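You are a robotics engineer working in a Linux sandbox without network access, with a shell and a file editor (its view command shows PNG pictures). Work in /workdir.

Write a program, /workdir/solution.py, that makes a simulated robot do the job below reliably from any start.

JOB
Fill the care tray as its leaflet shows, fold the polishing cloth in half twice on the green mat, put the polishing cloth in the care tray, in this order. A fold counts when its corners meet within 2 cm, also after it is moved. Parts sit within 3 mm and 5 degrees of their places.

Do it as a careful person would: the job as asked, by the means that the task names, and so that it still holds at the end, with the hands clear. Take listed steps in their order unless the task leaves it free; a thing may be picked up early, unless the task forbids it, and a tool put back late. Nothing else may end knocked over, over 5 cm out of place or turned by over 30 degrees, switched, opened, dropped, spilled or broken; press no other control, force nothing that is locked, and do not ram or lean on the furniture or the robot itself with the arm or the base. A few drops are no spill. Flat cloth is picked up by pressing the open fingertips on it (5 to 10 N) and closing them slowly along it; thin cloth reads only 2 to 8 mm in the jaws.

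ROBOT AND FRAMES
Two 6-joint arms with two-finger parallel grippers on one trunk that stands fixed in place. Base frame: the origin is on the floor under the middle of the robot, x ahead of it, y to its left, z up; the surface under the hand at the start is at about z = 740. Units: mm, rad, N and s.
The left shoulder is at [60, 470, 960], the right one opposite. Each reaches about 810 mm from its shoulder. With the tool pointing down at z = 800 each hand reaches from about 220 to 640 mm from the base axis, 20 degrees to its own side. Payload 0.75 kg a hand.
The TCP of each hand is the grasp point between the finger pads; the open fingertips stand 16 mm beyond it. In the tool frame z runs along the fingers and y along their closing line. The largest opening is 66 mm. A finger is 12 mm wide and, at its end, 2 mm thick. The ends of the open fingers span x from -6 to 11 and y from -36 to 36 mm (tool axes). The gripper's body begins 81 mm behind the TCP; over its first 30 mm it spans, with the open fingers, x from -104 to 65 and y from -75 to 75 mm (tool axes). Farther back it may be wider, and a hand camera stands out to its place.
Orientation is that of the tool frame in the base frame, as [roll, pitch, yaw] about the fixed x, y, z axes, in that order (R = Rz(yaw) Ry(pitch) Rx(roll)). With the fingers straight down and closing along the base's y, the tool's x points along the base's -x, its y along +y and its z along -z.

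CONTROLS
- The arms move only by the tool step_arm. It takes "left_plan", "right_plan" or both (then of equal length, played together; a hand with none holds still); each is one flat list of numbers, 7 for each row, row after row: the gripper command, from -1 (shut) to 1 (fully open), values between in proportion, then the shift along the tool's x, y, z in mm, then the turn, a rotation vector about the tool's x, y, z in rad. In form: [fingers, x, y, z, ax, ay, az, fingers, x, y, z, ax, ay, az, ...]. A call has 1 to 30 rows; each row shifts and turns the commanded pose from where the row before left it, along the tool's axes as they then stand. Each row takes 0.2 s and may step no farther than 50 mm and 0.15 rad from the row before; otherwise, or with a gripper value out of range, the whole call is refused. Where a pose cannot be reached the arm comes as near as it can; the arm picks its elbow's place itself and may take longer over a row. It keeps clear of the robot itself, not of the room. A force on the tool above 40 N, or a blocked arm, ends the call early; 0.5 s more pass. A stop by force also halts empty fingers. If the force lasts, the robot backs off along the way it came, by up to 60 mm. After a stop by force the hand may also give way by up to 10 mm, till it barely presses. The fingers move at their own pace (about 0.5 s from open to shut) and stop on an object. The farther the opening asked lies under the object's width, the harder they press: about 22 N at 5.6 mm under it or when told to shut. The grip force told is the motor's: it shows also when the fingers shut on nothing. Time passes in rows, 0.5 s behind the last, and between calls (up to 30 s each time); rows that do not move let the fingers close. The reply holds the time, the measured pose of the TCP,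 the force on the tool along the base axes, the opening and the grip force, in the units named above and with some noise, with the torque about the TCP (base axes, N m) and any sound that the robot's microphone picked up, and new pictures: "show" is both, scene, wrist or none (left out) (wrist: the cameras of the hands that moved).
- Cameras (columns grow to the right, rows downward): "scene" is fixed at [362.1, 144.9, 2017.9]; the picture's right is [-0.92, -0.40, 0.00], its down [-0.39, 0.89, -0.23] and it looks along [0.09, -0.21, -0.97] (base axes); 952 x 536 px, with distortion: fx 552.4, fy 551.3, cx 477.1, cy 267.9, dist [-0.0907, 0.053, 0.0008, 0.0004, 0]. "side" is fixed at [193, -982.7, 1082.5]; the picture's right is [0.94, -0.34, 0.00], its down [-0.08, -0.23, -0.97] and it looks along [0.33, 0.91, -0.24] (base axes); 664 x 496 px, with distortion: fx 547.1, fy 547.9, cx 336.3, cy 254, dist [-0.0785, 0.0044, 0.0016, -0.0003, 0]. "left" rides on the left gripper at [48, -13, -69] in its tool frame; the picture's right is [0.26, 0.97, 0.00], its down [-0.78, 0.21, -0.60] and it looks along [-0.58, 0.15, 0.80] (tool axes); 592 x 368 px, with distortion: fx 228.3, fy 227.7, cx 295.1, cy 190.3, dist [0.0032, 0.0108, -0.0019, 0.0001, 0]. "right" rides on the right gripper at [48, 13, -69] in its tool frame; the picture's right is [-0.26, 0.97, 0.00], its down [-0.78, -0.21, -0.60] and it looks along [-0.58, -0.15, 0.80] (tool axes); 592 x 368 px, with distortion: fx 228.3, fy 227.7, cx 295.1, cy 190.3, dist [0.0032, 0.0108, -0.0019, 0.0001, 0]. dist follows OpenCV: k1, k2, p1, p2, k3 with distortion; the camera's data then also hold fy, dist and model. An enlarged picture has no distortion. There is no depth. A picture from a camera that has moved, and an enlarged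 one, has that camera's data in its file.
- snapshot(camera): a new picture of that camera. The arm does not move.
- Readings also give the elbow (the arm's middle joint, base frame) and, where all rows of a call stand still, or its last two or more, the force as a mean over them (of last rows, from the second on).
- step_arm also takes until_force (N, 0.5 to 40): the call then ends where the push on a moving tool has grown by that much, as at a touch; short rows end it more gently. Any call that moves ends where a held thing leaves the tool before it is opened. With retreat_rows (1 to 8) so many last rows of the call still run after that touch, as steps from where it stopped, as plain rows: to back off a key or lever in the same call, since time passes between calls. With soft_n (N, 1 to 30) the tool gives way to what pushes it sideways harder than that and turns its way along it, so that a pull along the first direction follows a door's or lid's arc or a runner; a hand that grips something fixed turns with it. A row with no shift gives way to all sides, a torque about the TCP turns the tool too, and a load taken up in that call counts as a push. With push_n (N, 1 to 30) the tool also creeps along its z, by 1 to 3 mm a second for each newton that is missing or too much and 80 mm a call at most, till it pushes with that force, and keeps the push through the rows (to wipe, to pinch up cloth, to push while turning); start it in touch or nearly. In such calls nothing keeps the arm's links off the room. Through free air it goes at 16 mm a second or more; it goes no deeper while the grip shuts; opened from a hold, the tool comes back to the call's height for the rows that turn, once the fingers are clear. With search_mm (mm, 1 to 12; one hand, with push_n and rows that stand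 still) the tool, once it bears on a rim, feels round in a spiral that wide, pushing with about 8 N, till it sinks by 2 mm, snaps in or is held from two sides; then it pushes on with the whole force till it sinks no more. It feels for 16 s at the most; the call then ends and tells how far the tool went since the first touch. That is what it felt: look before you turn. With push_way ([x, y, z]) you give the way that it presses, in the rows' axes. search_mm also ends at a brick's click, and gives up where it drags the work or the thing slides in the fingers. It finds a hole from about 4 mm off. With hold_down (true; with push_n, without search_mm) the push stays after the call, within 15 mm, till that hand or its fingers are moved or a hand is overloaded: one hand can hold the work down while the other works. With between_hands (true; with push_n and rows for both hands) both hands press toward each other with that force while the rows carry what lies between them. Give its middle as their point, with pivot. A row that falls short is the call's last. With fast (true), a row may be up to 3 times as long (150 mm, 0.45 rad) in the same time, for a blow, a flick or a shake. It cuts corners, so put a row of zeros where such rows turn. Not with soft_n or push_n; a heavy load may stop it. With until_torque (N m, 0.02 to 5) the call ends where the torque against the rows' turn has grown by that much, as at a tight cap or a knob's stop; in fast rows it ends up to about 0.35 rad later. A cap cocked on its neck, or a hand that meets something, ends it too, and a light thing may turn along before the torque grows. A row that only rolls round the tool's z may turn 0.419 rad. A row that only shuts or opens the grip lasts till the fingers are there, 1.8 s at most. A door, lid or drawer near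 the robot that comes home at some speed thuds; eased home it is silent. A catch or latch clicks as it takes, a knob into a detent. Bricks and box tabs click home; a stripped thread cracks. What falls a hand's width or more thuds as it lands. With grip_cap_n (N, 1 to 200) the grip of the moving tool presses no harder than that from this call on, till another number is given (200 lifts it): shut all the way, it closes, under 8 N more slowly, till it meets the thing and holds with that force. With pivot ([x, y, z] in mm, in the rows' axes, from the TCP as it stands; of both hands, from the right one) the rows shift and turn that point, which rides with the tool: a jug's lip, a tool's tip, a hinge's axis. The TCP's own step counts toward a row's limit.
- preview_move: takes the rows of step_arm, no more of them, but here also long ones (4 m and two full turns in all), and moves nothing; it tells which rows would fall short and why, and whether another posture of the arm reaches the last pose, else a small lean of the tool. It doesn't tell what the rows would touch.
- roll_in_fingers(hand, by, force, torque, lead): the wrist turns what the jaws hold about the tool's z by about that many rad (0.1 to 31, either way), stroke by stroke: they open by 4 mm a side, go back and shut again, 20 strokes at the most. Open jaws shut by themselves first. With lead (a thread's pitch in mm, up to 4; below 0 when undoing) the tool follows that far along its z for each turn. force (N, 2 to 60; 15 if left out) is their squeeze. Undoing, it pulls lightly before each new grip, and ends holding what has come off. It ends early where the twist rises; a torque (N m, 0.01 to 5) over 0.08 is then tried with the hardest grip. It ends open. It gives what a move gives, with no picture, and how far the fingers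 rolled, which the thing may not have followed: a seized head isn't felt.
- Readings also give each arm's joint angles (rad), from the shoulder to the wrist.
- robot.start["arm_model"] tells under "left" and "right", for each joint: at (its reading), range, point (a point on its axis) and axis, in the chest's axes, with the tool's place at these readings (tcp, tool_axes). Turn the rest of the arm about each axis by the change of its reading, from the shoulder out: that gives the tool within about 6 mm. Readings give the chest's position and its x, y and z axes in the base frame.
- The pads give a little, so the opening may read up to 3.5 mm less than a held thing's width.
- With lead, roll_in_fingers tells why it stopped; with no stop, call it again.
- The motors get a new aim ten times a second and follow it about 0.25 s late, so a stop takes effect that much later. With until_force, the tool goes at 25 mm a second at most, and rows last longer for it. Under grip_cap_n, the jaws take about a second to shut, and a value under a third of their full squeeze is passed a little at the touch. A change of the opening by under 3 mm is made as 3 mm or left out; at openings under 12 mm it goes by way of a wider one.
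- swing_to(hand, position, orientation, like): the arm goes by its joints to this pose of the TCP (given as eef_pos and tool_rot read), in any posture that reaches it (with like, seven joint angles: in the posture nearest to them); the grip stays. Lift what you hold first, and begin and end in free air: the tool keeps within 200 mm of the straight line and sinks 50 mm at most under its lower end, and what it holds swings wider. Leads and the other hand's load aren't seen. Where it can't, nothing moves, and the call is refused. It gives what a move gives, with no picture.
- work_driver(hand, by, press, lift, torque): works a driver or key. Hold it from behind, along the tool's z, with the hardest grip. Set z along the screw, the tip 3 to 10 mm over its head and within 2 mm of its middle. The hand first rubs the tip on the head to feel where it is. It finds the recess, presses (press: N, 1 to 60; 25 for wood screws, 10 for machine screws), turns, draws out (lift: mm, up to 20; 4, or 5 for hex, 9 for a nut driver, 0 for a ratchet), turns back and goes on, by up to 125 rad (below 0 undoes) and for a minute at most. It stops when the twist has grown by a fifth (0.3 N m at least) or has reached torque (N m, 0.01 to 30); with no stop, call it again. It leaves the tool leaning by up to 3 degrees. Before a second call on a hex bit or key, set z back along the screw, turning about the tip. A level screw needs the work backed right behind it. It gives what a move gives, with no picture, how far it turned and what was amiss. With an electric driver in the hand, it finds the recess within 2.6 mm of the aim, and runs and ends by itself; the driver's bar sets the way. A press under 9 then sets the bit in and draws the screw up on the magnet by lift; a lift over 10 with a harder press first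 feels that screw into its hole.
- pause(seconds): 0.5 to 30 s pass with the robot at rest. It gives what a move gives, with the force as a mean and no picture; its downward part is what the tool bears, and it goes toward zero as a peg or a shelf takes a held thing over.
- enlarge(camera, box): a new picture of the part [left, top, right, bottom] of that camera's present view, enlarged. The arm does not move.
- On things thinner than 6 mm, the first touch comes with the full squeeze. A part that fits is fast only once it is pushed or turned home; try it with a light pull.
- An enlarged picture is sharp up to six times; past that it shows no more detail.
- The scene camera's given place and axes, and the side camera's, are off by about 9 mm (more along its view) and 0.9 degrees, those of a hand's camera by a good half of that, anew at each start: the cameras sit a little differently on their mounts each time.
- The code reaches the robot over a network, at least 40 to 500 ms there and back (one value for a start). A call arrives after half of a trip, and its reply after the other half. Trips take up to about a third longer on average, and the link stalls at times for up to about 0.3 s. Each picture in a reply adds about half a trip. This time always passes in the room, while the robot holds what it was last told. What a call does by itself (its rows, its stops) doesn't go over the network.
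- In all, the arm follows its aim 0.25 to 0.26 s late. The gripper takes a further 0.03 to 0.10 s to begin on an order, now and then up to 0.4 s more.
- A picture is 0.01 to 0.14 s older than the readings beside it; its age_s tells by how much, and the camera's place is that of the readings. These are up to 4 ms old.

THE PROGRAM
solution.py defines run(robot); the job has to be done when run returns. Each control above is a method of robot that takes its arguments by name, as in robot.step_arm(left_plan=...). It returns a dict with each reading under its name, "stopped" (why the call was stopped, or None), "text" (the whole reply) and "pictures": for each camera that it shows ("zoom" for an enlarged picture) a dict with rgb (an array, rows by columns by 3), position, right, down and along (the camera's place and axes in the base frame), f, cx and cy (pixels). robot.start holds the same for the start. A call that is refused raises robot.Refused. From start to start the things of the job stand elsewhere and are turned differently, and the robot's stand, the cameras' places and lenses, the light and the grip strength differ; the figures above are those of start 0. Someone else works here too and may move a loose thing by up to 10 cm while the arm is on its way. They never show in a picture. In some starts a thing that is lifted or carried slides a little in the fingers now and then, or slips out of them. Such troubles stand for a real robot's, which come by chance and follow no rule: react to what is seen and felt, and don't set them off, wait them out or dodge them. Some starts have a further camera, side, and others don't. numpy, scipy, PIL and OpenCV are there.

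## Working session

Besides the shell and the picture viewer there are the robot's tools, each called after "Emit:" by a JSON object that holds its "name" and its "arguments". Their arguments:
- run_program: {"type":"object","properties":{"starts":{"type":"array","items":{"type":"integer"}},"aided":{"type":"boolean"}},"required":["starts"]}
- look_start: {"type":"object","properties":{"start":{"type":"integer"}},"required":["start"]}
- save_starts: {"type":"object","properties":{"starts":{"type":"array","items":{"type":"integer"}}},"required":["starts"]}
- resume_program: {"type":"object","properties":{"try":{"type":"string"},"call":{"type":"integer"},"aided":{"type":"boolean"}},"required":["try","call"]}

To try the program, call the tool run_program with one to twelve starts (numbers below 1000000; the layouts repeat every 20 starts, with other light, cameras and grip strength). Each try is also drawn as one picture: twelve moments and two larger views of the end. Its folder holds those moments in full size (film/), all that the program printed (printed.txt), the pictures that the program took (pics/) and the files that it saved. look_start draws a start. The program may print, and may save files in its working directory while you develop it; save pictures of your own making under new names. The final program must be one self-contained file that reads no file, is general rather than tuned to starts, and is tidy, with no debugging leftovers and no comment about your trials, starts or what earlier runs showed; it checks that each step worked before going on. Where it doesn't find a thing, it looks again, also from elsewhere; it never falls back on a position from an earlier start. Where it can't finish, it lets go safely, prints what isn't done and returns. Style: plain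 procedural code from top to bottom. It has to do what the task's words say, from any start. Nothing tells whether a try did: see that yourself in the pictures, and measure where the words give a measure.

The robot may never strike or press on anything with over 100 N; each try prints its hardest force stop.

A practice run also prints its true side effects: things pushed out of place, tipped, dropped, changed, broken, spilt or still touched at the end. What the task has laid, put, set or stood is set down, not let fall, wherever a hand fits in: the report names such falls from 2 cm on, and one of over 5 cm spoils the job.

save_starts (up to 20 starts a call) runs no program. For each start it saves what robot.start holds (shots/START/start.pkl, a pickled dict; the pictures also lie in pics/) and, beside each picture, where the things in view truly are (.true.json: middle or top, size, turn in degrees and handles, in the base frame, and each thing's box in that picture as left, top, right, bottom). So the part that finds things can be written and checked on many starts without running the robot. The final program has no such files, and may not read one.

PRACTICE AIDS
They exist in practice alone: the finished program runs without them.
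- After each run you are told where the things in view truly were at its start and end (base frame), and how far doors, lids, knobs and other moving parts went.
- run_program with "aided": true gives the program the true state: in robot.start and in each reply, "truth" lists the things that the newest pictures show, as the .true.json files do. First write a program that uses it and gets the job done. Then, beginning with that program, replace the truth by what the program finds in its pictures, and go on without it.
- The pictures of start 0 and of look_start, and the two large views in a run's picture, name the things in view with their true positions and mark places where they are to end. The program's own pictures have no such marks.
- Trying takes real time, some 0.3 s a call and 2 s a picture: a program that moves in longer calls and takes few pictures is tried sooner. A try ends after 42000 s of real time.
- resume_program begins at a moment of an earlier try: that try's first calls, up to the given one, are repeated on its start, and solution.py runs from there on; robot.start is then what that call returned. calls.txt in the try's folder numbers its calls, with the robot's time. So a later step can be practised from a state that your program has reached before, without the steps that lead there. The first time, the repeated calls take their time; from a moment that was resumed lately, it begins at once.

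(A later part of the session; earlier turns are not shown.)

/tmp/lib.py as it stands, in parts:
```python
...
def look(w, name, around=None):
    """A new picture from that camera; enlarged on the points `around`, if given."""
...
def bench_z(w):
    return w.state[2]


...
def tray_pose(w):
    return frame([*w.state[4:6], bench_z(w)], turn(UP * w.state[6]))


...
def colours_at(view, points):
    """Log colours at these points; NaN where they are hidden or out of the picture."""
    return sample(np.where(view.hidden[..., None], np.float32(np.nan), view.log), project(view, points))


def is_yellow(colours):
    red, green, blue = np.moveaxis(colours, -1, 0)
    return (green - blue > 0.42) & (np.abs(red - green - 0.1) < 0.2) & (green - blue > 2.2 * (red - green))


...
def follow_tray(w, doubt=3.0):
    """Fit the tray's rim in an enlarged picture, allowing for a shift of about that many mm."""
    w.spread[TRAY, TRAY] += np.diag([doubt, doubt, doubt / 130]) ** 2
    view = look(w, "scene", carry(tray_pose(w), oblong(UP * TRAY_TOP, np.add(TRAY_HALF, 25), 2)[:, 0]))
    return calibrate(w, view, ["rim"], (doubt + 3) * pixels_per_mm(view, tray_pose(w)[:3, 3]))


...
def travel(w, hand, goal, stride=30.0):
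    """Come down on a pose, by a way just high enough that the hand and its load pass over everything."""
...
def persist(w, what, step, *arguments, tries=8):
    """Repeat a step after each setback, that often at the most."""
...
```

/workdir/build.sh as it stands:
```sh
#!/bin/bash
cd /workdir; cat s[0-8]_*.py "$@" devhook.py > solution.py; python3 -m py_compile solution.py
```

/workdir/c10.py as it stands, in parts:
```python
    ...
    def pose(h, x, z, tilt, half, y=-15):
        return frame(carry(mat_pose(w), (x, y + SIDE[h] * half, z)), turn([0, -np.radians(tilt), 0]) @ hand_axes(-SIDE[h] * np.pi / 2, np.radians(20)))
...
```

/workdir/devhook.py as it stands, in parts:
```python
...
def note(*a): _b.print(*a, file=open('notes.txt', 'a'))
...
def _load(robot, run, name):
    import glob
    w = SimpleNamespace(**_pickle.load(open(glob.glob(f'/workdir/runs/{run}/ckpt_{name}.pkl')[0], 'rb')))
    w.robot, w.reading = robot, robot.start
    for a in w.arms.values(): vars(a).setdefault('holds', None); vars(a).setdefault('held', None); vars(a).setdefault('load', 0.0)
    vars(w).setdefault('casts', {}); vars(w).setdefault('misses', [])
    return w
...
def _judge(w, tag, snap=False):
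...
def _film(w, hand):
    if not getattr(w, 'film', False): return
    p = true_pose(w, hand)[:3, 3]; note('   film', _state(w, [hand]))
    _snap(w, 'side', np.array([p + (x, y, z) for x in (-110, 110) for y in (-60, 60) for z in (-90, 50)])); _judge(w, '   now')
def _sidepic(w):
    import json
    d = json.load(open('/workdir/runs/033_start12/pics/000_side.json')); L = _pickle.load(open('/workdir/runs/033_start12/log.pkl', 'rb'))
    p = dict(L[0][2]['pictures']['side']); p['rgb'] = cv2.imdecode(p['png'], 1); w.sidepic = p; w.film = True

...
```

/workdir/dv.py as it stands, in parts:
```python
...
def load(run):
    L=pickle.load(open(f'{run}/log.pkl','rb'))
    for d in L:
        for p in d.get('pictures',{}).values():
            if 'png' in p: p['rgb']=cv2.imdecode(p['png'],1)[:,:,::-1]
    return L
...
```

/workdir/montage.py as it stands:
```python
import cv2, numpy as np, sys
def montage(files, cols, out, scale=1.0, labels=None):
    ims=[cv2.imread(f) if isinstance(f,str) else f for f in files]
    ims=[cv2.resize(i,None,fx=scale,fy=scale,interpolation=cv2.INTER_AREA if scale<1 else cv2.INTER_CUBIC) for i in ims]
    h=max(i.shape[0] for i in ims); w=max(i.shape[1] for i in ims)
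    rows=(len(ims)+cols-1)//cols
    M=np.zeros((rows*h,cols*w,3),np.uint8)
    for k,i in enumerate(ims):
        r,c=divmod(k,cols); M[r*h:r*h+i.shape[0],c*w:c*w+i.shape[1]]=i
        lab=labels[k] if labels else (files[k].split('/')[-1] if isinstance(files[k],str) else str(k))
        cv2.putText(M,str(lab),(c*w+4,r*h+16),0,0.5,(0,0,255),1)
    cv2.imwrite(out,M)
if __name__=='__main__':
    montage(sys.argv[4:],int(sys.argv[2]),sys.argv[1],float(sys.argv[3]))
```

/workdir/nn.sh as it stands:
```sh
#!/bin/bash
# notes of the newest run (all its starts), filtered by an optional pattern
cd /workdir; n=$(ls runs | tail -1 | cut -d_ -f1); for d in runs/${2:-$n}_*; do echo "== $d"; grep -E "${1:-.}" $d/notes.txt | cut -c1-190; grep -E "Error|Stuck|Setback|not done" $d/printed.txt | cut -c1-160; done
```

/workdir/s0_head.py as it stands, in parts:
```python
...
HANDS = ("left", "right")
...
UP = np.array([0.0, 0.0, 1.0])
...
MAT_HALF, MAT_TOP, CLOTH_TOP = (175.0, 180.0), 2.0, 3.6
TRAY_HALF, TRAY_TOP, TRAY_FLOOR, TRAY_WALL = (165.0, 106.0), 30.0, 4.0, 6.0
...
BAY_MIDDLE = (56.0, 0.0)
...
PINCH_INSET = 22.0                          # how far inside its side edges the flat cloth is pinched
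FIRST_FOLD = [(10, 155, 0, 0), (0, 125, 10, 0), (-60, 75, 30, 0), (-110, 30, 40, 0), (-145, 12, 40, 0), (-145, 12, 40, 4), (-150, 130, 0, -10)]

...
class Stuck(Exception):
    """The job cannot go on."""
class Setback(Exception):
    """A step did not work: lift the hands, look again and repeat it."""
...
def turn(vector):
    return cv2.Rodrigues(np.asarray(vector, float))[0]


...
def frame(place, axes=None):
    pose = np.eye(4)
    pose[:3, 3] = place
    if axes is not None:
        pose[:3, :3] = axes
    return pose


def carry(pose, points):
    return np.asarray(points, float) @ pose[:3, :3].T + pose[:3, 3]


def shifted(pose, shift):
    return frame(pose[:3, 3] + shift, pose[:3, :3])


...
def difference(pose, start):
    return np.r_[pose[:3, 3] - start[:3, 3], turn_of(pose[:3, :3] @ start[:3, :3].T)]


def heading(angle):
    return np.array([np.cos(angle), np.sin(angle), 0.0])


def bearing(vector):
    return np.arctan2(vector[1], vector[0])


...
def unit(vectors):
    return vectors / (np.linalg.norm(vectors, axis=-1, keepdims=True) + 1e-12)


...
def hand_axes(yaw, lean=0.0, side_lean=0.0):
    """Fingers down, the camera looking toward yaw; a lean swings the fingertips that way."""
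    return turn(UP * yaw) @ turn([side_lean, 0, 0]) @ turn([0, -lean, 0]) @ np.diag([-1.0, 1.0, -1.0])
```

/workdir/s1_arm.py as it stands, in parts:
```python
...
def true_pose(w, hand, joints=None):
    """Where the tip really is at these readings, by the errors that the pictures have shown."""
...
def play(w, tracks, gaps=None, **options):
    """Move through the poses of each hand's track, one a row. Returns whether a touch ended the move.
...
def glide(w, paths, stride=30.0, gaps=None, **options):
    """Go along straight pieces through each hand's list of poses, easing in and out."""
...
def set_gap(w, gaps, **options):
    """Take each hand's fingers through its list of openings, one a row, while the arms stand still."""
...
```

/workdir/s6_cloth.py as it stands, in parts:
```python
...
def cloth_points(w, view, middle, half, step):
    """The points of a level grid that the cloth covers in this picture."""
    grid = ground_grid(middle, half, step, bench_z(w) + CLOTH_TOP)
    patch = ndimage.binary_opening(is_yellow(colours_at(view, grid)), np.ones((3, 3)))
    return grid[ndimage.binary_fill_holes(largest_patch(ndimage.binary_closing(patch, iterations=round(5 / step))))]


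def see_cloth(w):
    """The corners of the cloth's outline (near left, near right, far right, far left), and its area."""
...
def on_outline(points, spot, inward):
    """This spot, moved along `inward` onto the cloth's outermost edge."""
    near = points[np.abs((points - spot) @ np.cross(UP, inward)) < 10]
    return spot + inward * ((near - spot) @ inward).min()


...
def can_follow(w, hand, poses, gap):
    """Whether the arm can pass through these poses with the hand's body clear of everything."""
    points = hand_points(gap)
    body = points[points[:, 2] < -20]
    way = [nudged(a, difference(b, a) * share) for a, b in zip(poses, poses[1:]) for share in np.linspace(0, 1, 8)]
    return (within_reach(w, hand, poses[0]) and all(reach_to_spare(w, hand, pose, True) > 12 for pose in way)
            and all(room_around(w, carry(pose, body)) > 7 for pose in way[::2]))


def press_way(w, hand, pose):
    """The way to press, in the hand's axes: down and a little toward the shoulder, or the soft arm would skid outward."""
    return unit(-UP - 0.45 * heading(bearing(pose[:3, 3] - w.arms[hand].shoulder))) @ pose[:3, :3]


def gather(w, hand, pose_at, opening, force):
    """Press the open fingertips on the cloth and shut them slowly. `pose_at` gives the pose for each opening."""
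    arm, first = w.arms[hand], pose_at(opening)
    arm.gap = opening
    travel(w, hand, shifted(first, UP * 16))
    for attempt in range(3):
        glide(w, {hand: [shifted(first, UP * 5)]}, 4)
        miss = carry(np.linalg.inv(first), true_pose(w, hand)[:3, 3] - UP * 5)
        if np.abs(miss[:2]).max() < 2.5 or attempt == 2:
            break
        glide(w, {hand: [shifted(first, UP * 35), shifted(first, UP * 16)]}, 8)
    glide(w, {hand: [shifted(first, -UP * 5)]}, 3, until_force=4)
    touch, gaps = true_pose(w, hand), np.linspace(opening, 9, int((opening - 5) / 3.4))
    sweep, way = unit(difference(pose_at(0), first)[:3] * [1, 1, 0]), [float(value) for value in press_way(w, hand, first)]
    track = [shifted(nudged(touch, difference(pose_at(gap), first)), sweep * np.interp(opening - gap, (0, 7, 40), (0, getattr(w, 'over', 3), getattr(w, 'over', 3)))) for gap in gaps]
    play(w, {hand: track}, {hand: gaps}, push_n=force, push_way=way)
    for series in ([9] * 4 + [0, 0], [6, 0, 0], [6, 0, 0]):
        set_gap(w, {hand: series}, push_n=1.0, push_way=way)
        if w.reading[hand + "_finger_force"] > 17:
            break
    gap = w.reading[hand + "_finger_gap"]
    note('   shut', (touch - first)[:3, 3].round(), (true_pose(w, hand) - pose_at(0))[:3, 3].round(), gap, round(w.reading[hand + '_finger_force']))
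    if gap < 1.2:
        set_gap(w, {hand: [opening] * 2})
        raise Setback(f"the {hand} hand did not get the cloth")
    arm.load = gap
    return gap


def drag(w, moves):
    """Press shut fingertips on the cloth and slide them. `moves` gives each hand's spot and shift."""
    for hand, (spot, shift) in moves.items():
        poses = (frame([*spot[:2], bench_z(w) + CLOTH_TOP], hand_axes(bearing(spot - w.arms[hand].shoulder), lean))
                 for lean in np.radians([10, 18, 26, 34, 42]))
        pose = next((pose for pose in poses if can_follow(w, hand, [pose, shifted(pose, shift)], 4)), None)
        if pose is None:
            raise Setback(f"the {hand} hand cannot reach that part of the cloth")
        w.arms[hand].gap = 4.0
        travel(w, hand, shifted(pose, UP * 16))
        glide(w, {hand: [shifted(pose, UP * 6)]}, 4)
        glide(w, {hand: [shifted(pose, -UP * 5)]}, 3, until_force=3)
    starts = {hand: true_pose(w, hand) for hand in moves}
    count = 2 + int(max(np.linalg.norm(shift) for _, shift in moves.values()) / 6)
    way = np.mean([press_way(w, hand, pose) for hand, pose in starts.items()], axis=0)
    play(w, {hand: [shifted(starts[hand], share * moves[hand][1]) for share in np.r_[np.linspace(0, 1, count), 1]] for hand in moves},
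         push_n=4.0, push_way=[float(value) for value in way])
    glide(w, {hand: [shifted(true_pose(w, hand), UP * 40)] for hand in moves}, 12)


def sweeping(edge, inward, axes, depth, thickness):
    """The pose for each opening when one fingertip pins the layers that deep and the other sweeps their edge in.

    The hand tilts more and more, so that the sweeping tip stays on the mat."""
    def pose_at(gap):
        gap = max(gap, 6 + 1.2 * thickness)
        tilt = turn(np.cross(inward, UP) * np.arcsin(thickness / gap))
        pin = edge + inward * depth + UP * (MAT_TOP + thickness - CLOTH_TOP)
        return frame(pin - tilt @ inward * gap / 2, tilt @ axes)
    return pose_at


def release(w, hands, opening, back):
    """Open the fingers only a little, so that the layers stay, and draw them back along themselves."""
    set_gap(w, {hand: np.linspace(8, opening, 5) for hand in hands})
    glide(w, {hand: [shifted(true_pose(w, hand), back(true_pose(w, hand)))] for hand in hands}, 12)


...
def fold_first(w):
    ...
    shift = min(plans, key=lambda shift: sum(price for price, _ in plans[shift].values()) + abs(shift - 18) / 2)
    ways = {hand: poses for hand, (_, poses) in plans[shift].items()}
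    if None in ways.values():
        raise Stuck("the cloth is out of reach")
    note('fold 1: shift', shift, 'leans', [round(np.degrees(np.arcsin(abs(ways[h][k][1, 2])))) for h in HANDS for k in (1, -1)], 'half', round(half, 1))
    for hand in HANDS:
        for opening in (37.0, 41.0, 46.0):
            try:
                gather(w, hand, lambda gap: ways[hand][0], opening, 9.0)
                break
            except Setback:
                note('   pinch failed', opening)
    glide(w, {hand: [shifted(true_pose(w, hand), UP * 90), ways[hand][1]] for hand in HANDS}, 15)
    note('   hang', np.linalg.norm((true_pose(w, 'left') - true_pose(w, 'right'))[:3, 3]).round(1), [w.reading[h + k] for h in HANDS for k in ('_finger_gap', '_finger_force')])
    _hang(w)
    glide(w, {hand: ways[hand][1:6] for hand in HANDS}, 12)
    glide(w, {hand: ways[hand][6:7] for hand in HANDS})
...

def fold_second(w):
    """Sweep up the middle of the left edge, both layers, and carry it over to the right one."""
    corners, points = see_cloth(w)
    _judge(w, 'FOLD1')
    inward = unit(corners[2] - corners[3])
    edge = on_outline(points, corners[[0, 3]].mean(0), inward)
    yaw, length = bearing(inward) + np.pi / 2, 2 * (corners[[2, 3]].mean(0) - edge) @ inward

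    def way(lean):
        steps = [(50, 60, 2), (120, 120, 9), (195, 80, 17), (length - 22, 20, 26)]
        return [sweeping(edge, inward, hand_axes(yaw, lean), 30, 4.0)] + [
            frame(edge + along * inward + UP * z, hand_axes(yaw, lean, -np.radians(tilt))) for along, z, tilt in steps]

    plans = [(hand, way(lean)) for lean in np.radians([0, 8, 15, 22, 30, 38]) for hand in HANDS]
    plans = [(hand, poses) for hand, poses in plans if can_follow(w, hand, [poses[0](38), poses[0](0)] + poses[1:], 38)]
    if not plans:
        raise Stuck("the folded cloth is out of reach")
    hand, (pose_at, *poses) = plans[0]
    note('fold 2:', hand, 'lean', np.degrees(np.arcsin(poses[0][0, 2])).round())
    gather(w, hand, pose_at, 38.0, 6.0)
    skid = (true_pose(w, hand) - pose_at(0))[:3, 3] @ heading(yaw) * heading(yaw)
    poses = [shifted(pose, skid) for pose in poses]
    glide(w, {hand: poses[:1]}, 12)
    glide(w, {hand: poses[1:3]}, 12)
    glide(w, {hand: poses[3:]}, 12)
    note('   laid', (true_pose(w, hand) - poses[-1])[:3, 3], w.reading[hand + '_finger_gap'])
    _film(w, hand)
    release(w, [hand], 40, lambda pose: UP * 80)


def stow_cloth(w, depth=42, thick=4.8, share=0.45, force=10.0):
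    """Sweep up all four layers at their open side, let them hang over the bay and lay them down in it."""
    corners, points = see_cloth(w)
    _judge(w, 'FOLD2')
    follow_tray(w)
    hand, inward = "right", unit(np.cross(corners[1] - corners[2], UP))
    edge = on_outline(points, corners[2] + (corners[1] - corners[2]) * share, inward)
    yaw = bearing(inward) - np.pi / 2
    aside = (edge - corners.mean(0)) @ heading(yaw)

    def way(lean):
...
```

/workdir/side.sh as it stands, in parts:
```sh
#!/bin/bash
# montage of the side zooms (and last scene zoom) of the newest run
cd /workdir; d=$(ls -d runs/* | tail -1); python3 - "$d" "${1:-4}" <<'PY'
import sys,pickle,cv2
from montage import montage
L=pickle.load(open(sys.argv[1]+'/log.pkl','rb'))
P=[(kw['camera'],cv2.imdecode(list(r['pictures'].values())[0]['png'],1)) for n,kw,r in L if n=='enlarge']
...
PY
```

```bash
cd /workdir && ./nn.sh; ./side.sh 4
```

```text
== runs/055_start12
   cloth [[-160, 17], [-160, -123], [-19, -125], [-15, 17]] area 210
TRIAL (40, 2.8) 7.0
   touch [(-7.7, 1.9), (39.7, 4.7)] 47.5 0.0 [-1.4, -0.2, 4.0]
   at (np.float64(31.0), 0) [(25.4, 2.2), (37.1, 5.8)] 12.2 10.0 [-3.2, -6.6, 16.4]
   shut [(29.4, 4.1), (33.8, 5.5)] 4.7 23.0 [-0.4, -1.3, 3.2]
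   lifted 4.3 23.4 worst 33 [[-48, -118, 29], [-51, -118, 35], [-35, -119, 46], [-25, -112, 52]]
   after worst 22 [[-42, -126, 3], [-37, -129, 5], [-24, -127, 6], [-21, -122, 8]]
   cloth [[-161, 15], [-154, -127], [-25, -128], [-16, 12]] area 203
TRIAL (40, 2.0) 7.0
   touch [(-7.3, 2.8), (40.2, 4.9)] 47.5 0.0 [-1.1, -1.2, 3.7]
   at (np.float64(31.0), 0) [(29.6, 2.5), (39.5, 4.7)] 10.1 7.6 [-0.8, -3.7, 14.2]
   shut [(29.4, 3.6), (35.3, 4.9)] 6.1 22.5 [0.6, -1.3, 3.3]
   lifted 4.7 22.9 worst 38 [[-45, -114, 46], [-35, -104, 66], [-23, -102, 65], [-19, -95, 66]]
   after worst 23 [[-32, -128, 3], [-30, -127, 4], [-17, -123, 8], [-13, -117, 10]]
   cloth [[-161, 16], [-153, -126], [-18, -124], [-17, 14]] area 207
TRIAL (40, 2.8) 7.0
   touch [(-8.6, 2.0), (39.9, 4.8)] 48.6 0.0 [-1.9, -1.7, 4.2]
   at (31, 0) [(27.0, 2.5), (36.4, 5.2)] 9.7 1.7 [0.1, -3.5, 12.7]
   shut [(29.5, 3.2), (35.4, 4.9)] 6.1 3.7 [1.2, 1.4, 3.2]
   lifted 6.1 3.1 worst 24 [[-37, -103, 60], [-30, -104, 61], [-19, -100, 59], [-14, -95, 59]]
   after worst 25 [[-28, -126, 4], [-24, -125, 5], [-13, -118, 7], [-8, -111, 9]]
   cloth [[-162, 16], [-150, -125], [-13, -118], [-17, 17]] area 209
TRIAL (40, 2.8) 7.0
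   touch [(-8.0, 1.9), (39.8, 4.9)] 47.9 0.1 [-1.2, -1.7, 2.8]
   at (np.float64(5.0), 0) [(3.0, 1.8), (37.4, 4.8)] 34.6 0.1 [-3.7, -4.3, 7.7]
   at (np.float64(18.0), 0) [(20.6, 2.1), (40.9, 4.8)] 20.5 0.0 [-0.5, -1.0, 6.7]
   at (np.float64(31.0), 0) [(31.2, 2.5), (39.4, 5.1)] 8.6 2.6 [0.4, -2.6, 9.9]
   shut [(33.0, 3.1), (37.5, 4.5)] 4.7 23.1 [0.5, 1.5, 4.6]
   lifted 4.0 23.1 worst 53 [[-56, -107, 31], [-30, -103, 65], [-18, -98, 62], [-13, -95, 60]]
   after worst 29 [[-33, -127, 4], [-26, -126, 5], [-13, -118, 7], [-8, -112, 8]]
```

View /workdir/v/a.png

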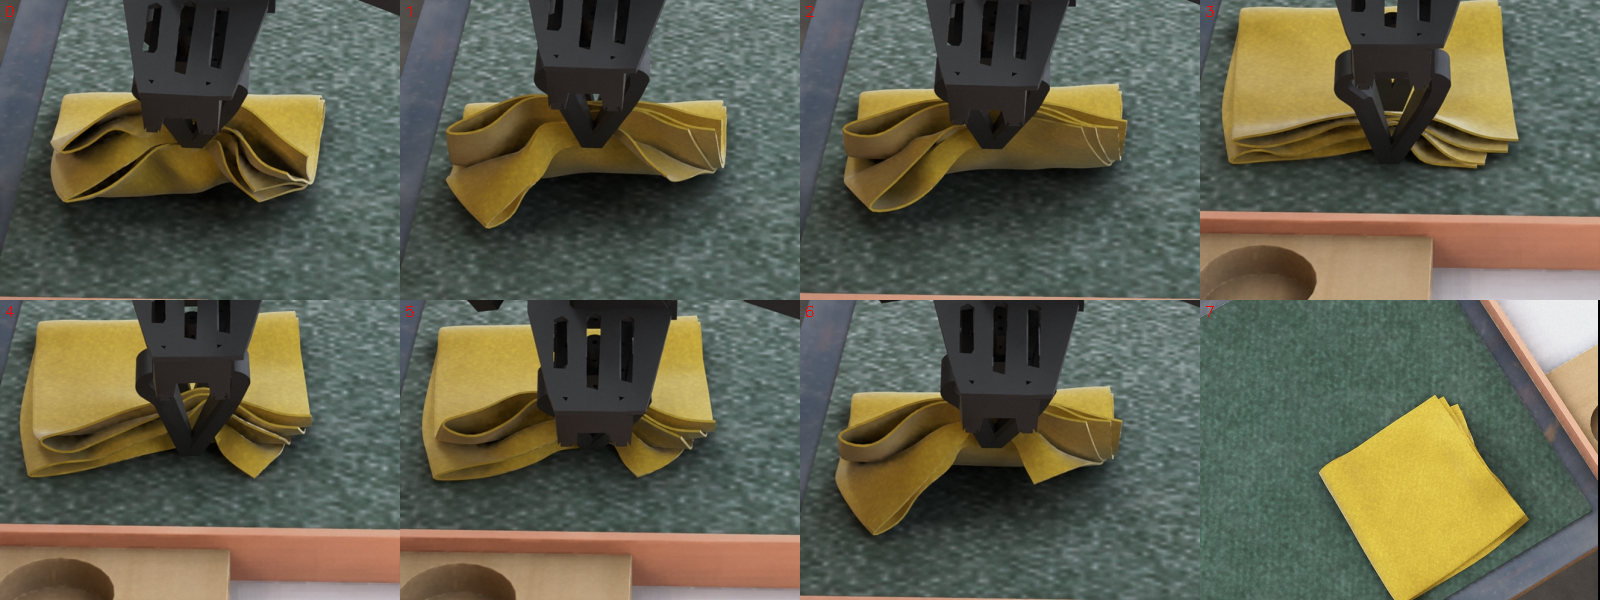

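```bash
cd /workdir && python3 - <<'EOF'
import pickle,numpy as np,glob
np.set_printoptions(precision=1,suppress=True,linewidth=170)
def show(run):
    L=pickle.load(open(f'runs/{run}/log.pkl','rb'))
    for i,(n,kw,r) in enumerate(L):
        if n!='step_arm': continue
        for h in ('left','right'):
            if h+'_plan' in kw:
                g=(np.array(kw[h+'_plan']).reshape(-1,7)[:,0]+1)*33
                if g[-1]<0.5 and g[0]>0.5:
                    print(run,i,h[0],kw.get('push_n'),g.round(),'dt',round(r['time_s']-L[i-1][2].get('time_s',0),1),'from',L[i-1][2].get(h+'_finger_gap'),'->',r[h+'_finger_gap'],r[h+'_finger_force'],(r['stopped'] or '')[:60])
for r in ('055_start12','048_start12','047_start12','052_start12'): show(r)
EOF
```

```text
055_start12 8 r 1.0 [9. 9. 9. 9. 0. 0.] dt 3.3 from 12.2 -> 4.7 23.0 
055_start12 23 r 1.0 [9. 9. 9. 9. 0. 0.] dt 1.9 from 10.1 -> 6.1 22.5 
055_start12 38 r 1.0 [9. 9. 9. 9. 0. 0.] dt 2.3 from 9.7 -> 5.0 15.6 
055_start12 39 r 1.0 [6. 0. 0.] dt 6.1 from 5.0 -> 6.1 3.4 
055_start12 40 r 1.0 [6. 0. 0.] dt 6.5 from 6.1 -> 6.1 3.7 
055_start12 60 r 1.0 [9. 9. 9. 9. 0. 0.] dt 332.9 from None -> 4.7 23.1 
048_start12 9 r 1.0 [9. 9. 9. 9. 0. 0.] dt 3.5 from 8.6 -> 6.5 14.0 
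048_start12 10 r 1.0 [6. 0. 0.] dt 1.3 from 6.5 -> 6.5 13.7 
048_start12 11 r 1.0 [6. 0. 0.] dt 1.3 from 6.5 -> 6.5 13.7 
047_start12 57 l 1.0 [9. 9. 9. 9. 9. 0. 0.] dt 3.9 from 7.9 -> 2.2 15.0 
047_start12 58 l None [6. 0. 0. 0.] dt 6.3 from 2.2 -> 2.9 3.0 
047_start12 65 r 1.0 [9. 9. 9. 9. 9. 0. 0.] dt 2.3 from 8.6 -> 2.2 16.0 
047_start12 66 r None [6. 0. 0. 0.] dt 1.7 from 2.2 -> 2.2 23.1 
047_start12 81 l 1.0 [9. 9. 9. 9. 9. 0. 0.] dt 2.3 from 7.9 -> 5.0 22.3 
047_start12 96 r 1.0 [9. 9. 9. 9. 9. 0. 0.] dt 1.4 from 10.1 -> 9.4 0.4 stopped in row 4 (right hand): the held thing left the tool;
052_start12 16 r 1.0 [9. 9. 9. 9. 0. 0.] dt 235.3 from None -> 2.5 12.4 
052_start12 17 r 1.0 [6. 0. 0.] dt 2.5 from 2.5 -> 2.5 23.0 
052_start12 32 r 1.0 [9. 9. 9. 9. 0. 0.] dt 2.4 from 10.4 -> 4.3 17.7 
052_start12 47 r 1.0 [9. 9. 9. 9. 0. 0.] dt 6.7 from 13.7 -> 5.0 5.1 
052_start12 48 r 1.0 [6. 0. 0.] dt 1.3 from 5.0 -> 3.6 23.0 
```

```bash
cd /workdir && python3 - <<'EOF'
import pickle,numpy as np,glob,collections
np.set_printoptions(precision=1,suppress=True,linewidth=170)
stats=collections.defaultdict(list)
for f in sorted(glob.glob('runs/0[345]*/log.pkl')):
    run=f.split('/')[1]
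    L=pickle.load(open(f,'rb'))
    prev={}
    for i,(n,kw,r) in enumerate(L):
        if n=='step_arm':
          for h in ('left','right'):
            if h+'_plan' in kw:
                g=(np.array(kw[h+'_plan']).reshape(-1,7)[:,0]+1)*33
                if g[-1]<0.5 and g[0]>0.5 and r[h+'_finger_gap']<12 and not r['stopped']:
                    key=(kw.get('push_n'),tuple(dict.fromkeys(g.round().astype(int).tolist()))[-3:])
                    stats[key].append((prev.get(h+'_finger_gap'),r[h+'_finger_gap'],round(r[h+'_finger_force']),round(r['time_s']-prev.get('time_s',0),1)))
        if 'left_finger_gap' in r: prev=r
for k,v in stats.items(): print(k,len(v),' '.join(f'{a}>{b}:{c}N/{d}s' for a,b,c,d in v[:22]))
EOF
```

```text
(6.5, (7, 4, 0)) 7 56.5>2.2:12N/10.6s 56.2>3.2:18N/5.7s 42.8>3.6:23N/4.8s 56.2>2.2:10N/10.6s 56.2>2.9:23N/7.5s 35.6>4.0:23N/4.5s 42.8>8.3:22N/9.4s
(6.5, (4, 1, 0)) 1 35.6>2.5:23N/4.7s
(6.499991331479592, (4, 1, 0)) 1 36.4>2.2:9N/13.5s
(4.86540293180679, (4, 1, 0)) 1 36.0>2.9:4N/13.7s
(None, (4, 1, 0)) 4 36.0>0.0:18N/4.9s 35.3>2.2:8N/13.2s 36.4>2.5:5N/13.1s 34.9>2.2:23N/3.7s
(6.499874942979123, (4, 1, 0)) 1 35.6>2.5:10N/15.1s
(5.8060311489990815, (4, 1, 0)) 1 35.6>2.2:22N/5.8s
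(4.829781450926163, (4, 1, 0)) 1 35.6>3.2:5N/14.1s
(6.0, (7, 4, 0)) 3 55.8>4.3:23N/6.0s 55.8>8.6:21N/10.3s 36.0>4.7:3N/9.1s
(None, (5, 3, 0)) 2 29.9>0.0:18N/3.4s 29.9>0.0:18N/3.4s
(None, (3, 0)) 6 0.0>0.0:18N/1.7s 0.0>0.0:18N/1.7s 0.7>0.0:18N/1.3s 0.7>0.0:19N/1.3s 0.0>0.0:19N/1.4s 0.0>0.0:18N/1.4s
(None, (4, 2, 0)) 2 29.9>0.7:0N/5.5s 29.9>0.7:0N/5.5s
(None, (3, 1, 0)) 2 29.9>0.0:18N/6.9s 29.9>0.0:16N/6.9s
(None, (6, 0)) 29 4.3>2.5:23N/1.7s 4.0>2.2:23N/1.7s 3.6>2.9:21N/1.7s 6.8>6.5:3N/6.2s 6.8>6.8:3N/6.3s 2.3>2.2:22N/1.9s 0.0>0.0:16N/1.8s 3.7>2.3:22N/2.3s 2.5>2.4:22N/1.6s 2.6>2.4:22N/2.5s 2.6>2.4:22N/1.8s 0.0>0.0:14N/1.7s 2.5>2.4:22N/2.3s 2.4>2.2:22N/1.4s 2.4>2.1:29N/2.0s 0.0>0.0:23N/1.9s 2.1>1.8:31N/2.1s 0.0>0.0:20N/2.5s 0.0>0.0:20N/2.0s 2.4>2.1:30N/2.0s 2.5>2.2:29N/3.0s 2.2>2.2:29N/3.0s
(12, (11, 8, 0)) 2 20.5>2.2:23N/3.3s 32.0>2.2:23N/4.2s
(8, (12, 8, 0)) 2 44.3>6.8:3N/9.6s 43.9>6.8:2N/9.3s
(1.0, (9, 0)) 53 7.7>2.3:16N/2.3s 11.9>0.0:3N/6.9s 11.0>8.0:21N/3.2s 12.2>3.7:3N/6.9s 9.0>2.5:16N/3.6s 8.3>2.6:16N/4.0s 8.6>2.3:22N/3.9s 9.2>0.0:1N/6.8s 7.6>2.5:16N/2.3s 8.8>2.4:11N/6.9s 9.3>2.4:13N/7.1s 7.8>0.0:8N/7.2s 12.3>2.4:22N/2.3s 7.8>2.1:25N/2.3s 8.7>2.1:17N/7.2s 6.9>0.0:0N/7.2s 7.8>2.1:24N/2.6s 7.5>2.1:24N/2.6s 7.2>4.5:26N/2.5s 5.1>2.4:17N/7.1s 7.4>2.5:10N/7.0s 9.3>2.2:18N/2.3s
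(1.0, (6, 0)) 7 6.5>6.5:14N/1.3s 6.5>6.5:14N/1.3s 4.0>3.6:22N/1.9s 2.5>2.5:23N/2.5s 5.0>3.6:23N/1.3s 5.0>6.1:3N/6.1s 6.1>6.1:4N/6.5s
```

```bash
cd /workdir && cp s6_cloth.py old_s6_055.txt && python3 - <<'EOF'
s=open('s6_cloth.py').read()
a=s.index("def gather"); b=s.index("def drag"); c=s.index("def sweeping"); d=s.index("def release"); e=s.index("def fold_second")
gather='''def gather(w, hand, poses, gaps, force):
    """Press the open fingertips on the cloth, close them slowly along these poses and shut them. Returns the gap."""
    arm, first = w.arms[hand], poses[0]
    arm.gap = gaps[0]
    travel(w, hand, shifted(first, UP * 16))
    for attempt in range(3):
        glide(w, {hand: [shifted(first, UP * 6)]}, 4)
        miss = carry(np.linalg.inv(first), true_pose(w, hand)[:3, 3] - UP * 6)
        if np.abs(miss[:2]).max() < 2.5 or attempt == 2:
            break
        glide(w, {hand: [shifted(first, UP * 35), shifted(first, UP * 16)]}, 8)
    glide(w, {hand: [shifted(first, -UP * 5)]}, 3, until_force=4)
    touch, way = true_pose(w, hand), [float(value) for value in press_way(w, hand, first)]
    play(w, {hand: [shifted(pose, (touch - first)[:3, 3]) for pose in poses]}, {hand: gaps}, push_n=force, push_way=way)
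    set_gap(w, {hand: [gaps[-1]] * 3 + [0, 0]}, push_n=1.0, push_way=way)
    if w.reading[hand + "_finger_force"] < 10:
        note('   weak', w.reading[hand + "_finger_gap"], w.reading[hand + "_finger_force"])
        set_gap(w, {hand: [w.reading[hand + "_finger_gap"] + 4.5, 0, 0]})
    gap = w.reading[hand + "_finger_gap"]
    note('   shut', (touch - first)[:3, 3].round(), (true_pose(w, hand) - poses[-1])[:3, 3].round(), gap, round(w.reading[hand + '_finger_force']))
    if gap < 1.2:
        set_gap(w, {hand: [gaps[0]] * 2})
        raise Setback(f"the {hand} hand did not get the cloth")
    arm.load = gap
    return gap


'''
scoop='''def scoop_way(edge, inward, axes, layers):
    """The poses in which one fingertip pins the layers while the other turns their ends up and goes under them.

    `edge` is a point on the mat at the cloth's edge. The last pose lifts that end of the cloth."""
    pin, poses = edge + inward * SCOOP_DEPTH + UP * LAYER * layers, []
    for gap, height in SCOOP:
        tilt = turn(np.cross(inward, UP) * np.arcsin((LAYER * layers - height) / gap))
        poses.append(frame(pin - tilt @ inward * gap / 2, tilt @ axes))
    return poses + [frame(edge + inward * 85 + UP * 60, poses[-1][:3, :3])]


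def scoop(w, hand, poses, edge, inward):
    """Take the cloth's edge and lift it. If a layer stays on the mat, lay the others back."""
    gather(w, hand, poses[:-1], [gap for gap, _ in SCOOP], 7.0)
    grip = true_pose(w, hand)
    skid = (grip - poses[-2])[:3, 3] * [1, 1, 0]
    glide(w, {hand: [shifted(grip, UP * 15 + inward * 4), shifted(poses[-1], skid)]}, 10)
    under = np.array([edge + inward * along + np.cross(inward, UP) * aside for along in range(6, 34, 3) for aside in range(-30, 31, 3)])
    colours = colours_at(look(w, hand), under)
    left = is_yellow(colours).sum() / max(1, np.isfinite(colours[:, 0]).sum())
    note('   lifted', w.reading[hand + '_finger_gap'], round(w.reading[hand + '_finger_force']), 'left', round(left, 2), 'seen', np.isfinite(colours[:, 0]).mean().round(2))
    _film(w, hand)
    if left > 0.25:
        glide(w, {hand: [shifted(grip, UP * 15 + inward * 4), shifted(grip, UP * 5)]}, 10)
        release(w, [hand], 32, lambda pose: UP * 80)
        raise Setback("a layer of the cloth stayed on the mat")
    return skid


'''
tail='''def fold_second(w):
    """Scoop up the middle of the left edge, both layers, and carry it over to the right one."""
    corners, points = see_cloth(w)
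    _judge(w, 'FOLD1')
    inward = unit(corners[2] - corners[3])
    edge = on_outline(points, corners[[0, 3]].mean(0), inward)
    yaw, length = bearing(inward) + np.pi / 2, 2 * (corners[[2, 3]].mean(0) - edge) @ inward

    def way(lean):
        steps = [(135, 110, 9), (190, 72, 17), (length - getattr(w, 'short', 36), 18, 24)]
        return scoop_way(edge, inward, hand_axes(yaw, lean), 2) + [
            frame(edge + along * inward + UP * z, hand_axes(yaw, lean, -np.radians(tilt))) for along, z, tilt in steps]

    plans = ((hand, way(lean)) for lean in np.radians([0, 8, 15, 22, 30, 38]) for hand in HANDS)
    hand, poses = next((plan for plan in plans if can_follow(w, *plan, 38)), (None, None))
    if hand is None:
        raise Stuck("the folded cloth is out of reach")
    note('fold 2:', hand, 'lean', np.degrees(np.arcsin(poses[-1][0, 2])).round(), 'length', round(length))
    skid = scoop(w, hand, poses[:-3], edge, inward)
    poses = [shifted(pose, skid @ heading(yaw) * heading(yaw)) for pose in poses[-3:]]
    glide(w, {hand: poses[:2]}, 12)
    glide(w, {hand: poses[2:]}, 12)
    note('   laid', (true_pose(w, hand) - poses[-1])[:3, 3].round(), w.reading[hand + '_finger_gap'])
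    _film(w, hand)
    release(w, [hand], 40, lambda pose: UP * 80)


def stow_cloth(w, share=0.5):
    """Scoop up all four layers at their open side, let them hang over the bay and lay them down in it."""
    corners, points = see_cloth(w)
    _judge(w, 'FOLD2')
    follow_tray(w)
    hand, inward = "right", unit(np.cross(corners[1] - corners[2], UP))
    edge = on_outline(points, corners[2] + (corners[1] - corners[2]) * share, inward)
    yaw = bearing(inward) - np.pi / 2
    aside = (edge - corners.mean(0)) @ heading(yaw)

    def way(lean):
        steps = [(55, 160, 15), (58, 112, 17), (30, 74, 20), (-2, 42, 22), (-38, 13, 22)]
        return scoop_way(edge, inward, hand_axes(yaw, lean), 4) + [frame(edge + inward * 110 + UP * 160, hand_axes(yaw, lean, np.radians(15)))] + [
            tray_pose(w) @ frame((BAY_MIDDLE[0] + aside, y, TRAY_FLOOR + z), hand_axes(0, lean, np.radians(tilt))) for y, z, tilt in steps]

    poses = next((poses for poses in map(way, np.radians([0, 8, 15, 22, 30, 38])) if can_follow(w, hand, poses, 30)), None)
    if poses is None:
        raise Stuck("the folded cloth is out of reach")
    note('carry:', share, 'lean', np.degrees(np.arcsin(poses[-1][0, 2])).round())
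    scoop(w, hand, poses[:-6], edge, inward)
    glide(w, {hand: poses[-6:-5]}, 12); _film(w, hand)
    glide(w, {hand: poses[-5:-4]}, 20)
    note('   over', w.reading[hand + '_finger_gap'])
    glide(w, {hand: poses[-4:]}, 10); _film(w, hand)
    release(w, [hand], 32, lambda pose: -60 * pose[:3, 2])
    see_cloth(w)
    _judge(w, 'BAY')
'''
mid=s[d:e].replace("gather(w, hand, lambda gap: ways[hand][0], opening, 9.0)","gaps = np.linspace(opening, 14, int((opening - 10) / 3.3))\n                gather(w, hand, [ways[hand][0]] * len(gaps), gaps, 9.0)")
mid=mid.replace("set_gap(w, {hand: np.linspace(8, opening, 5) for hand in hands})","set_gap(w, {hand: np.linspace(12, opening, 4) for hand in hands})")
head=s[:a].replace("step, bench_z(w) + CLOTH_TOP)","step, bench_z(w) + CLOTH_TOP)").replace('''    return spot + inward * ((near - spot) @ inward).min()''','''    return spot + inward * ((near - spot) @ inward).min() + UP * (MAT_TOP - CLOTH_TOP)''').replace("moved along `inward` onto the cloth's outermost edge.","moved along `inward` onto the mat at the cloth's outermost edge.")
head=head.replace("for share in np.linspace(0, 1, 8)]","for share in np.linspace(0, 1, 2 + int(np.linalg.norm(difference(b, a)[:3]) / 15))]")
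open('s6_cloth.py','w').write(head+gather+s[b:c]+scoop+mid+tail)
h=open('s0_head.py').read()
h=h.replace("FIRST_FOLD = ","""LAYER, SCOOP_DEPTH = 0.7, 40.0              # a pressed layer's thickness; how far inside its edge a stack is pinned
SCOOP = [(48, 0), (44.6, 0), (41.2, 0), (37.8, 0), (34.4, 0), (34.4, 0), (31, 3), (31, 7), (31, 10.5), (27.6, 12.5), (24.2, 12.5),
         (20.8, 11), (17.4, 8), (14, 5.5), (14, 3.6), (14, 1.8), (14, 0)]      # opening, and height of the outer fingertip
FIRST_FOLD = """)
open('s0_head.py','w').write(h)
EOF
cat > q3.py <<'EOF'
def run(robot):
    w = _load(robot, '047_start12', 'fold1'); _sidepic(w)
    persist(w, 'fold 2', fold_second, tries=3)
    persist(w, 'carry', stow_cloth, tries=3)
EOF
./build.sh q3.py
```

```text
(no output)
```

Emit:
{"name": "resume_program", "arguments": {"try": "047_start12", "call": 72, "aided": true}}

```text
start 12: the program ran to its end; ended at 277 s after 46 calls; force stops 0; side effects: none; picture: runs/056_start12/film.png
truly, at the start (base frame, mm): polish tin middle [421.0, 244.0, 758.0], turned 155.0 degrees; oil bottle middle [331.0, 229.0, 784.0], turned -67.0 degrees; wax brush middle [479.0, 377.0, 781.0], turned -111.0 degrees; beech touch up pen middle [500.0, 220.0, 792.0], turned -90.0 degrees; white touch up pen middle [500.0, 300.0, 792.0], turned -90.0 degrees; beech filler stick middle [665.0, 277.0, 770.0], turned -81.0 degrees; white filler stick middle [698.0, 192.0, 770.0], turned -148.0 degrees; polishing cloth middle [475.0, -19.0, 744.0], its own corners [[323.0, 108.0, 743.0], [340.0, -169.0, 743.0], [626.0, -137.0, 743.0], [611.0, 118.0, 743.0]], 94% lying open; green mat top [470.0, -15.0, 742.0], turned -90.0 degrees; care tray top [526.0, -320.0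, 744.0], turned -90.0 degrees; care tray middle [470.0, -320.0, 755.0], turned -90.0 degrees; small drawer box middle [570.0, 580.0, 762.0], turned -90.0 degrees
truly, at the end (base frame, mm): polish tin middle [421.0, 244.0, 758.0], turned 155.0 degrees; oil bottle middle [331.0, 229.0, 784.0], turned -67.0 degrees; wax brush middle [479.0, 377.0, 781.0], turned -111.0 degrees; beech touch up pen middle [500.0, 220.0, 792.0], turned -90.0 degrees; white touch up pen middle [500.0, 300.0, 792.0], turned -90.0 degrees; beech filler stick middle [665.0, 277.0, 770.0], turned -81.0 degrees; white filler stick middle [698.0, 192.0, 770.0], turned -148.0 degrees; polishing cloth middle [386.0, 13.0, 745.0], its own corners [[437.0, 155.0, 743.0], [452.0, -131.0, 743.0], [453.0, -124.0, 745.0], [435.0, 157.0, 744.0]], 49% lying open; green mat top [470.0, -15.0, 742.0], turned -90.0 degrees; care tray top [526.0, -320.0, 744.0], turned -90.0 degrees; riser side middle [365.0, -630.0, 780.0], turned 90.0 degrees; riser divider middle [435.0, -630.0, 780.0], turned 90.0 degrees; riser side middle [505.0, -630.0, 780.0], turned 90.0 degrees; care tray middle [470.0, -320.0, 755.0], turned -90.0 degrees
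Trying again: a layer of the cloth stayed on the mat
Trying again: a layer of the cloth stayed on the mat
Trying again: a layer of the cloth stayed on the mat
Traceback (most recent call last):
  File "solution.py", line 1689, in run
    try: _run(lg)
         ~~~~^^^^
  File "solution.py", line 1661, in run
    persist(w, 'fold 2', fold_second, tries=3)
    ~~~~~~~^^^^^^^^^^^^^^^^^^^^^^^^^^^^^^^^^^^
  File "solution.py", line 1430, in persist
    raise Stuck(f"{what} failed {tries} times")
<run_path>.Stuck: fold 2 failed 3 times
cpu 2.4
```

```bash
cd /workdir && ./nn.sh; ./side.sh 4
```

```text
== runs/056_start12
   cloth [[-163, 164], [-159, -123], [-17, -121], [-19, 168]] area 421
FOLD1 gaps 2 3 [0, -1, -2] [-1, -3, -1] top 747.0
fold 2: left lean 0.0 length 287
   shut [ 0. -0.  1.] [2. 1. 4.] 3.2 23
   lifted 2.2 23 left 0.95 seen 0.98
   film l: p[384.8  61.9 793.9] F[-4.   3.6  0.6] gap 2.2 22.7
   now worst 289 from FR: NR [1, -5, -2] NL [-3, 284, -2] FL [-15, 212, 89] top 834.0
SETBACK a layer of the cloth stayed on the mat 16
   cloth [[-153, 170], [-161, -116], [-19, -120], [-23, 173]] area 412
FOLD1 gaps 6 6 [3, -5, -2] [-1, -6, -2] top 764.0
fold 2: left lean 0.0 length 280
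   shut [ 1. -1.  1.] [ 2. -0.  3.] 2.9 23
   lifted 2.9 23 left 0.53 seen 0.9
   film l: p[387.5  64.3 786.4] F[-2.7  3.6  0.8] gap 2.9 23.0
   now worst 263 from FR: NR [-1, -7, -2] NL [-53, 248, 31] FL [-19, 226, 69] top 818.0
SETBACK a layer of the cloth stayed on the mat 31
   cloth [[-140, 168], [-159, -113], [-19, -117], [-28, 174]] area 399
FOLD1 gaps 12 7 [-10, -7, 0] [-1, -7, -2] top 765.0
fold 2: left lean 1.0 length 273
   weak 3.2 3.4
   shut [ 1. -1.  1.] [2. 1. 3.] 2.5 16
   lifted 2.5 16 left 0.28 seen 0.96
   film l: p[394.9  61.9 789.4] F[-2.3  4.7  0.8] gap 2.5 15.9
   now worst 253 from FR: NR [-1, -7, -2] NL [-38, 243, 1] FL [-33, 235, 35] top 816.0
SETBACK a layer of the cloth stayed on the mat 47
    raise Stuck(f"{what} failed {tries} times")
<run_path>.Stuck: fold 2 failed 3 times
```

View /workdir/v/a.png

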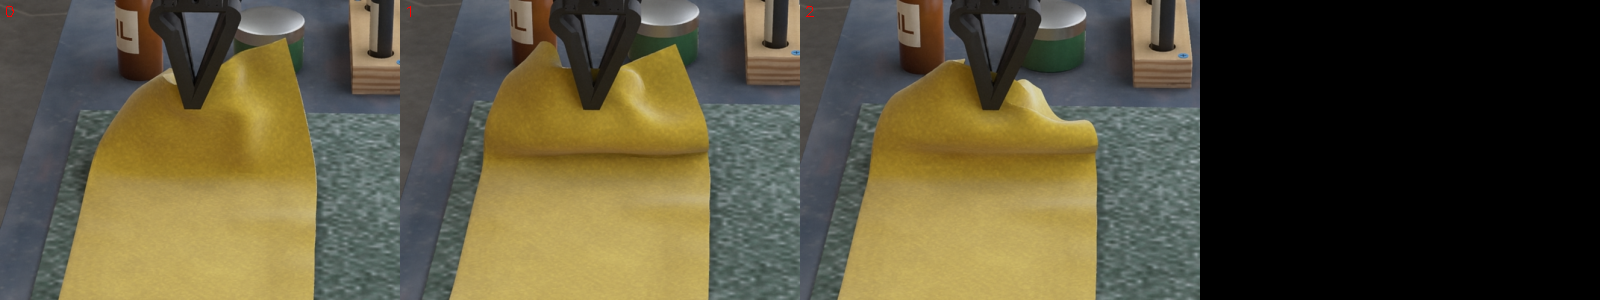

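```bash
cd /workdir && python3 - <<'EOF'
import pickle,cv2,numpy as np
from montage import montage
L=pickle.load(open('runs/056_start12/log.pkl','rb'))
ims=[cv2.imdecode(r['pictures']['left']['png'],1) for n,kw,r in L if n=='snapshot' and kw['camera']=='left']
montage(ims,3,'v/a.png')
np.set_printoptions(precision=1,suppress=True,linewidth=170)
for i,(n,kw,r) in enumerate(L):
    if n=='step_arm' and 'left_plan' in kw and ('push_n' in kw or 'until_force' in kw):
        print(i,{k:v for k,v in kw.items() if k in('push_n','until_force')},round(r['time_s'],1),r['left_eef_pos'],np.degrees(r['left_tool_rot']),r['left_force'],r['left_finger_gap'],r['left_finger_force'])
EOF
```

```text
7 {'until_force': 4} 182.0 [383.3, 141.6, 758.9] [179.9  -1.9 174.5] [0.2, 0.5, 3.7] 48.2 0.1
8 {'push_n': 7.0} 187.5 [385.8, 128.4, 759.8] [-175.7   -0.9  174.9] [-0.9, 3.3, 14.8] 13.3 2.6
9 {'push_n': 1.0} 189.8 [384.6, 127.1, 761.6] [-175.7   -1.4  174.9] [-1.1, 2.1, 4.8] 3.2 22.9
22 {'until_force': 4} 214.0 [387.3, 140.5, 758.6] [-179.9   -1.7  174.9] [-0.7, -0.5, 1.7] 47.9 0.1
23 {'push_n': 7.0} 219.0 [388.6, 126.3, 759.1] [-176.2   -1.1  175.4] [-1.7, 3.6, 14.9] 14.8 1.6
24 {'push_n': 1.0} 222.9 [388.8, 125.1, 759.8] [-175.8   -1.3  175.3] [0.2, 0.5, 7.0] 2.9 22.8
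37 {'until_force': 4} 247.8 [391.9, 137.7, 758.6] [-180.    -1.6  175.8] [-0.3, 0.0, 3.7] 47.9 0.7
38 {'push_n': 7.0} 253.2 [393.4, 123.9, 759.9] [-176.    -1.   176.4] [-2.1, 3.5, 15.8] 13.0 1.5
39 {'push_n': 1.0} 259.7 [393.1, 122.9, 760.0] [-175.7   -1.2  176.2] [-0.7, -0.4, 3.1] 3.2 3.4
```

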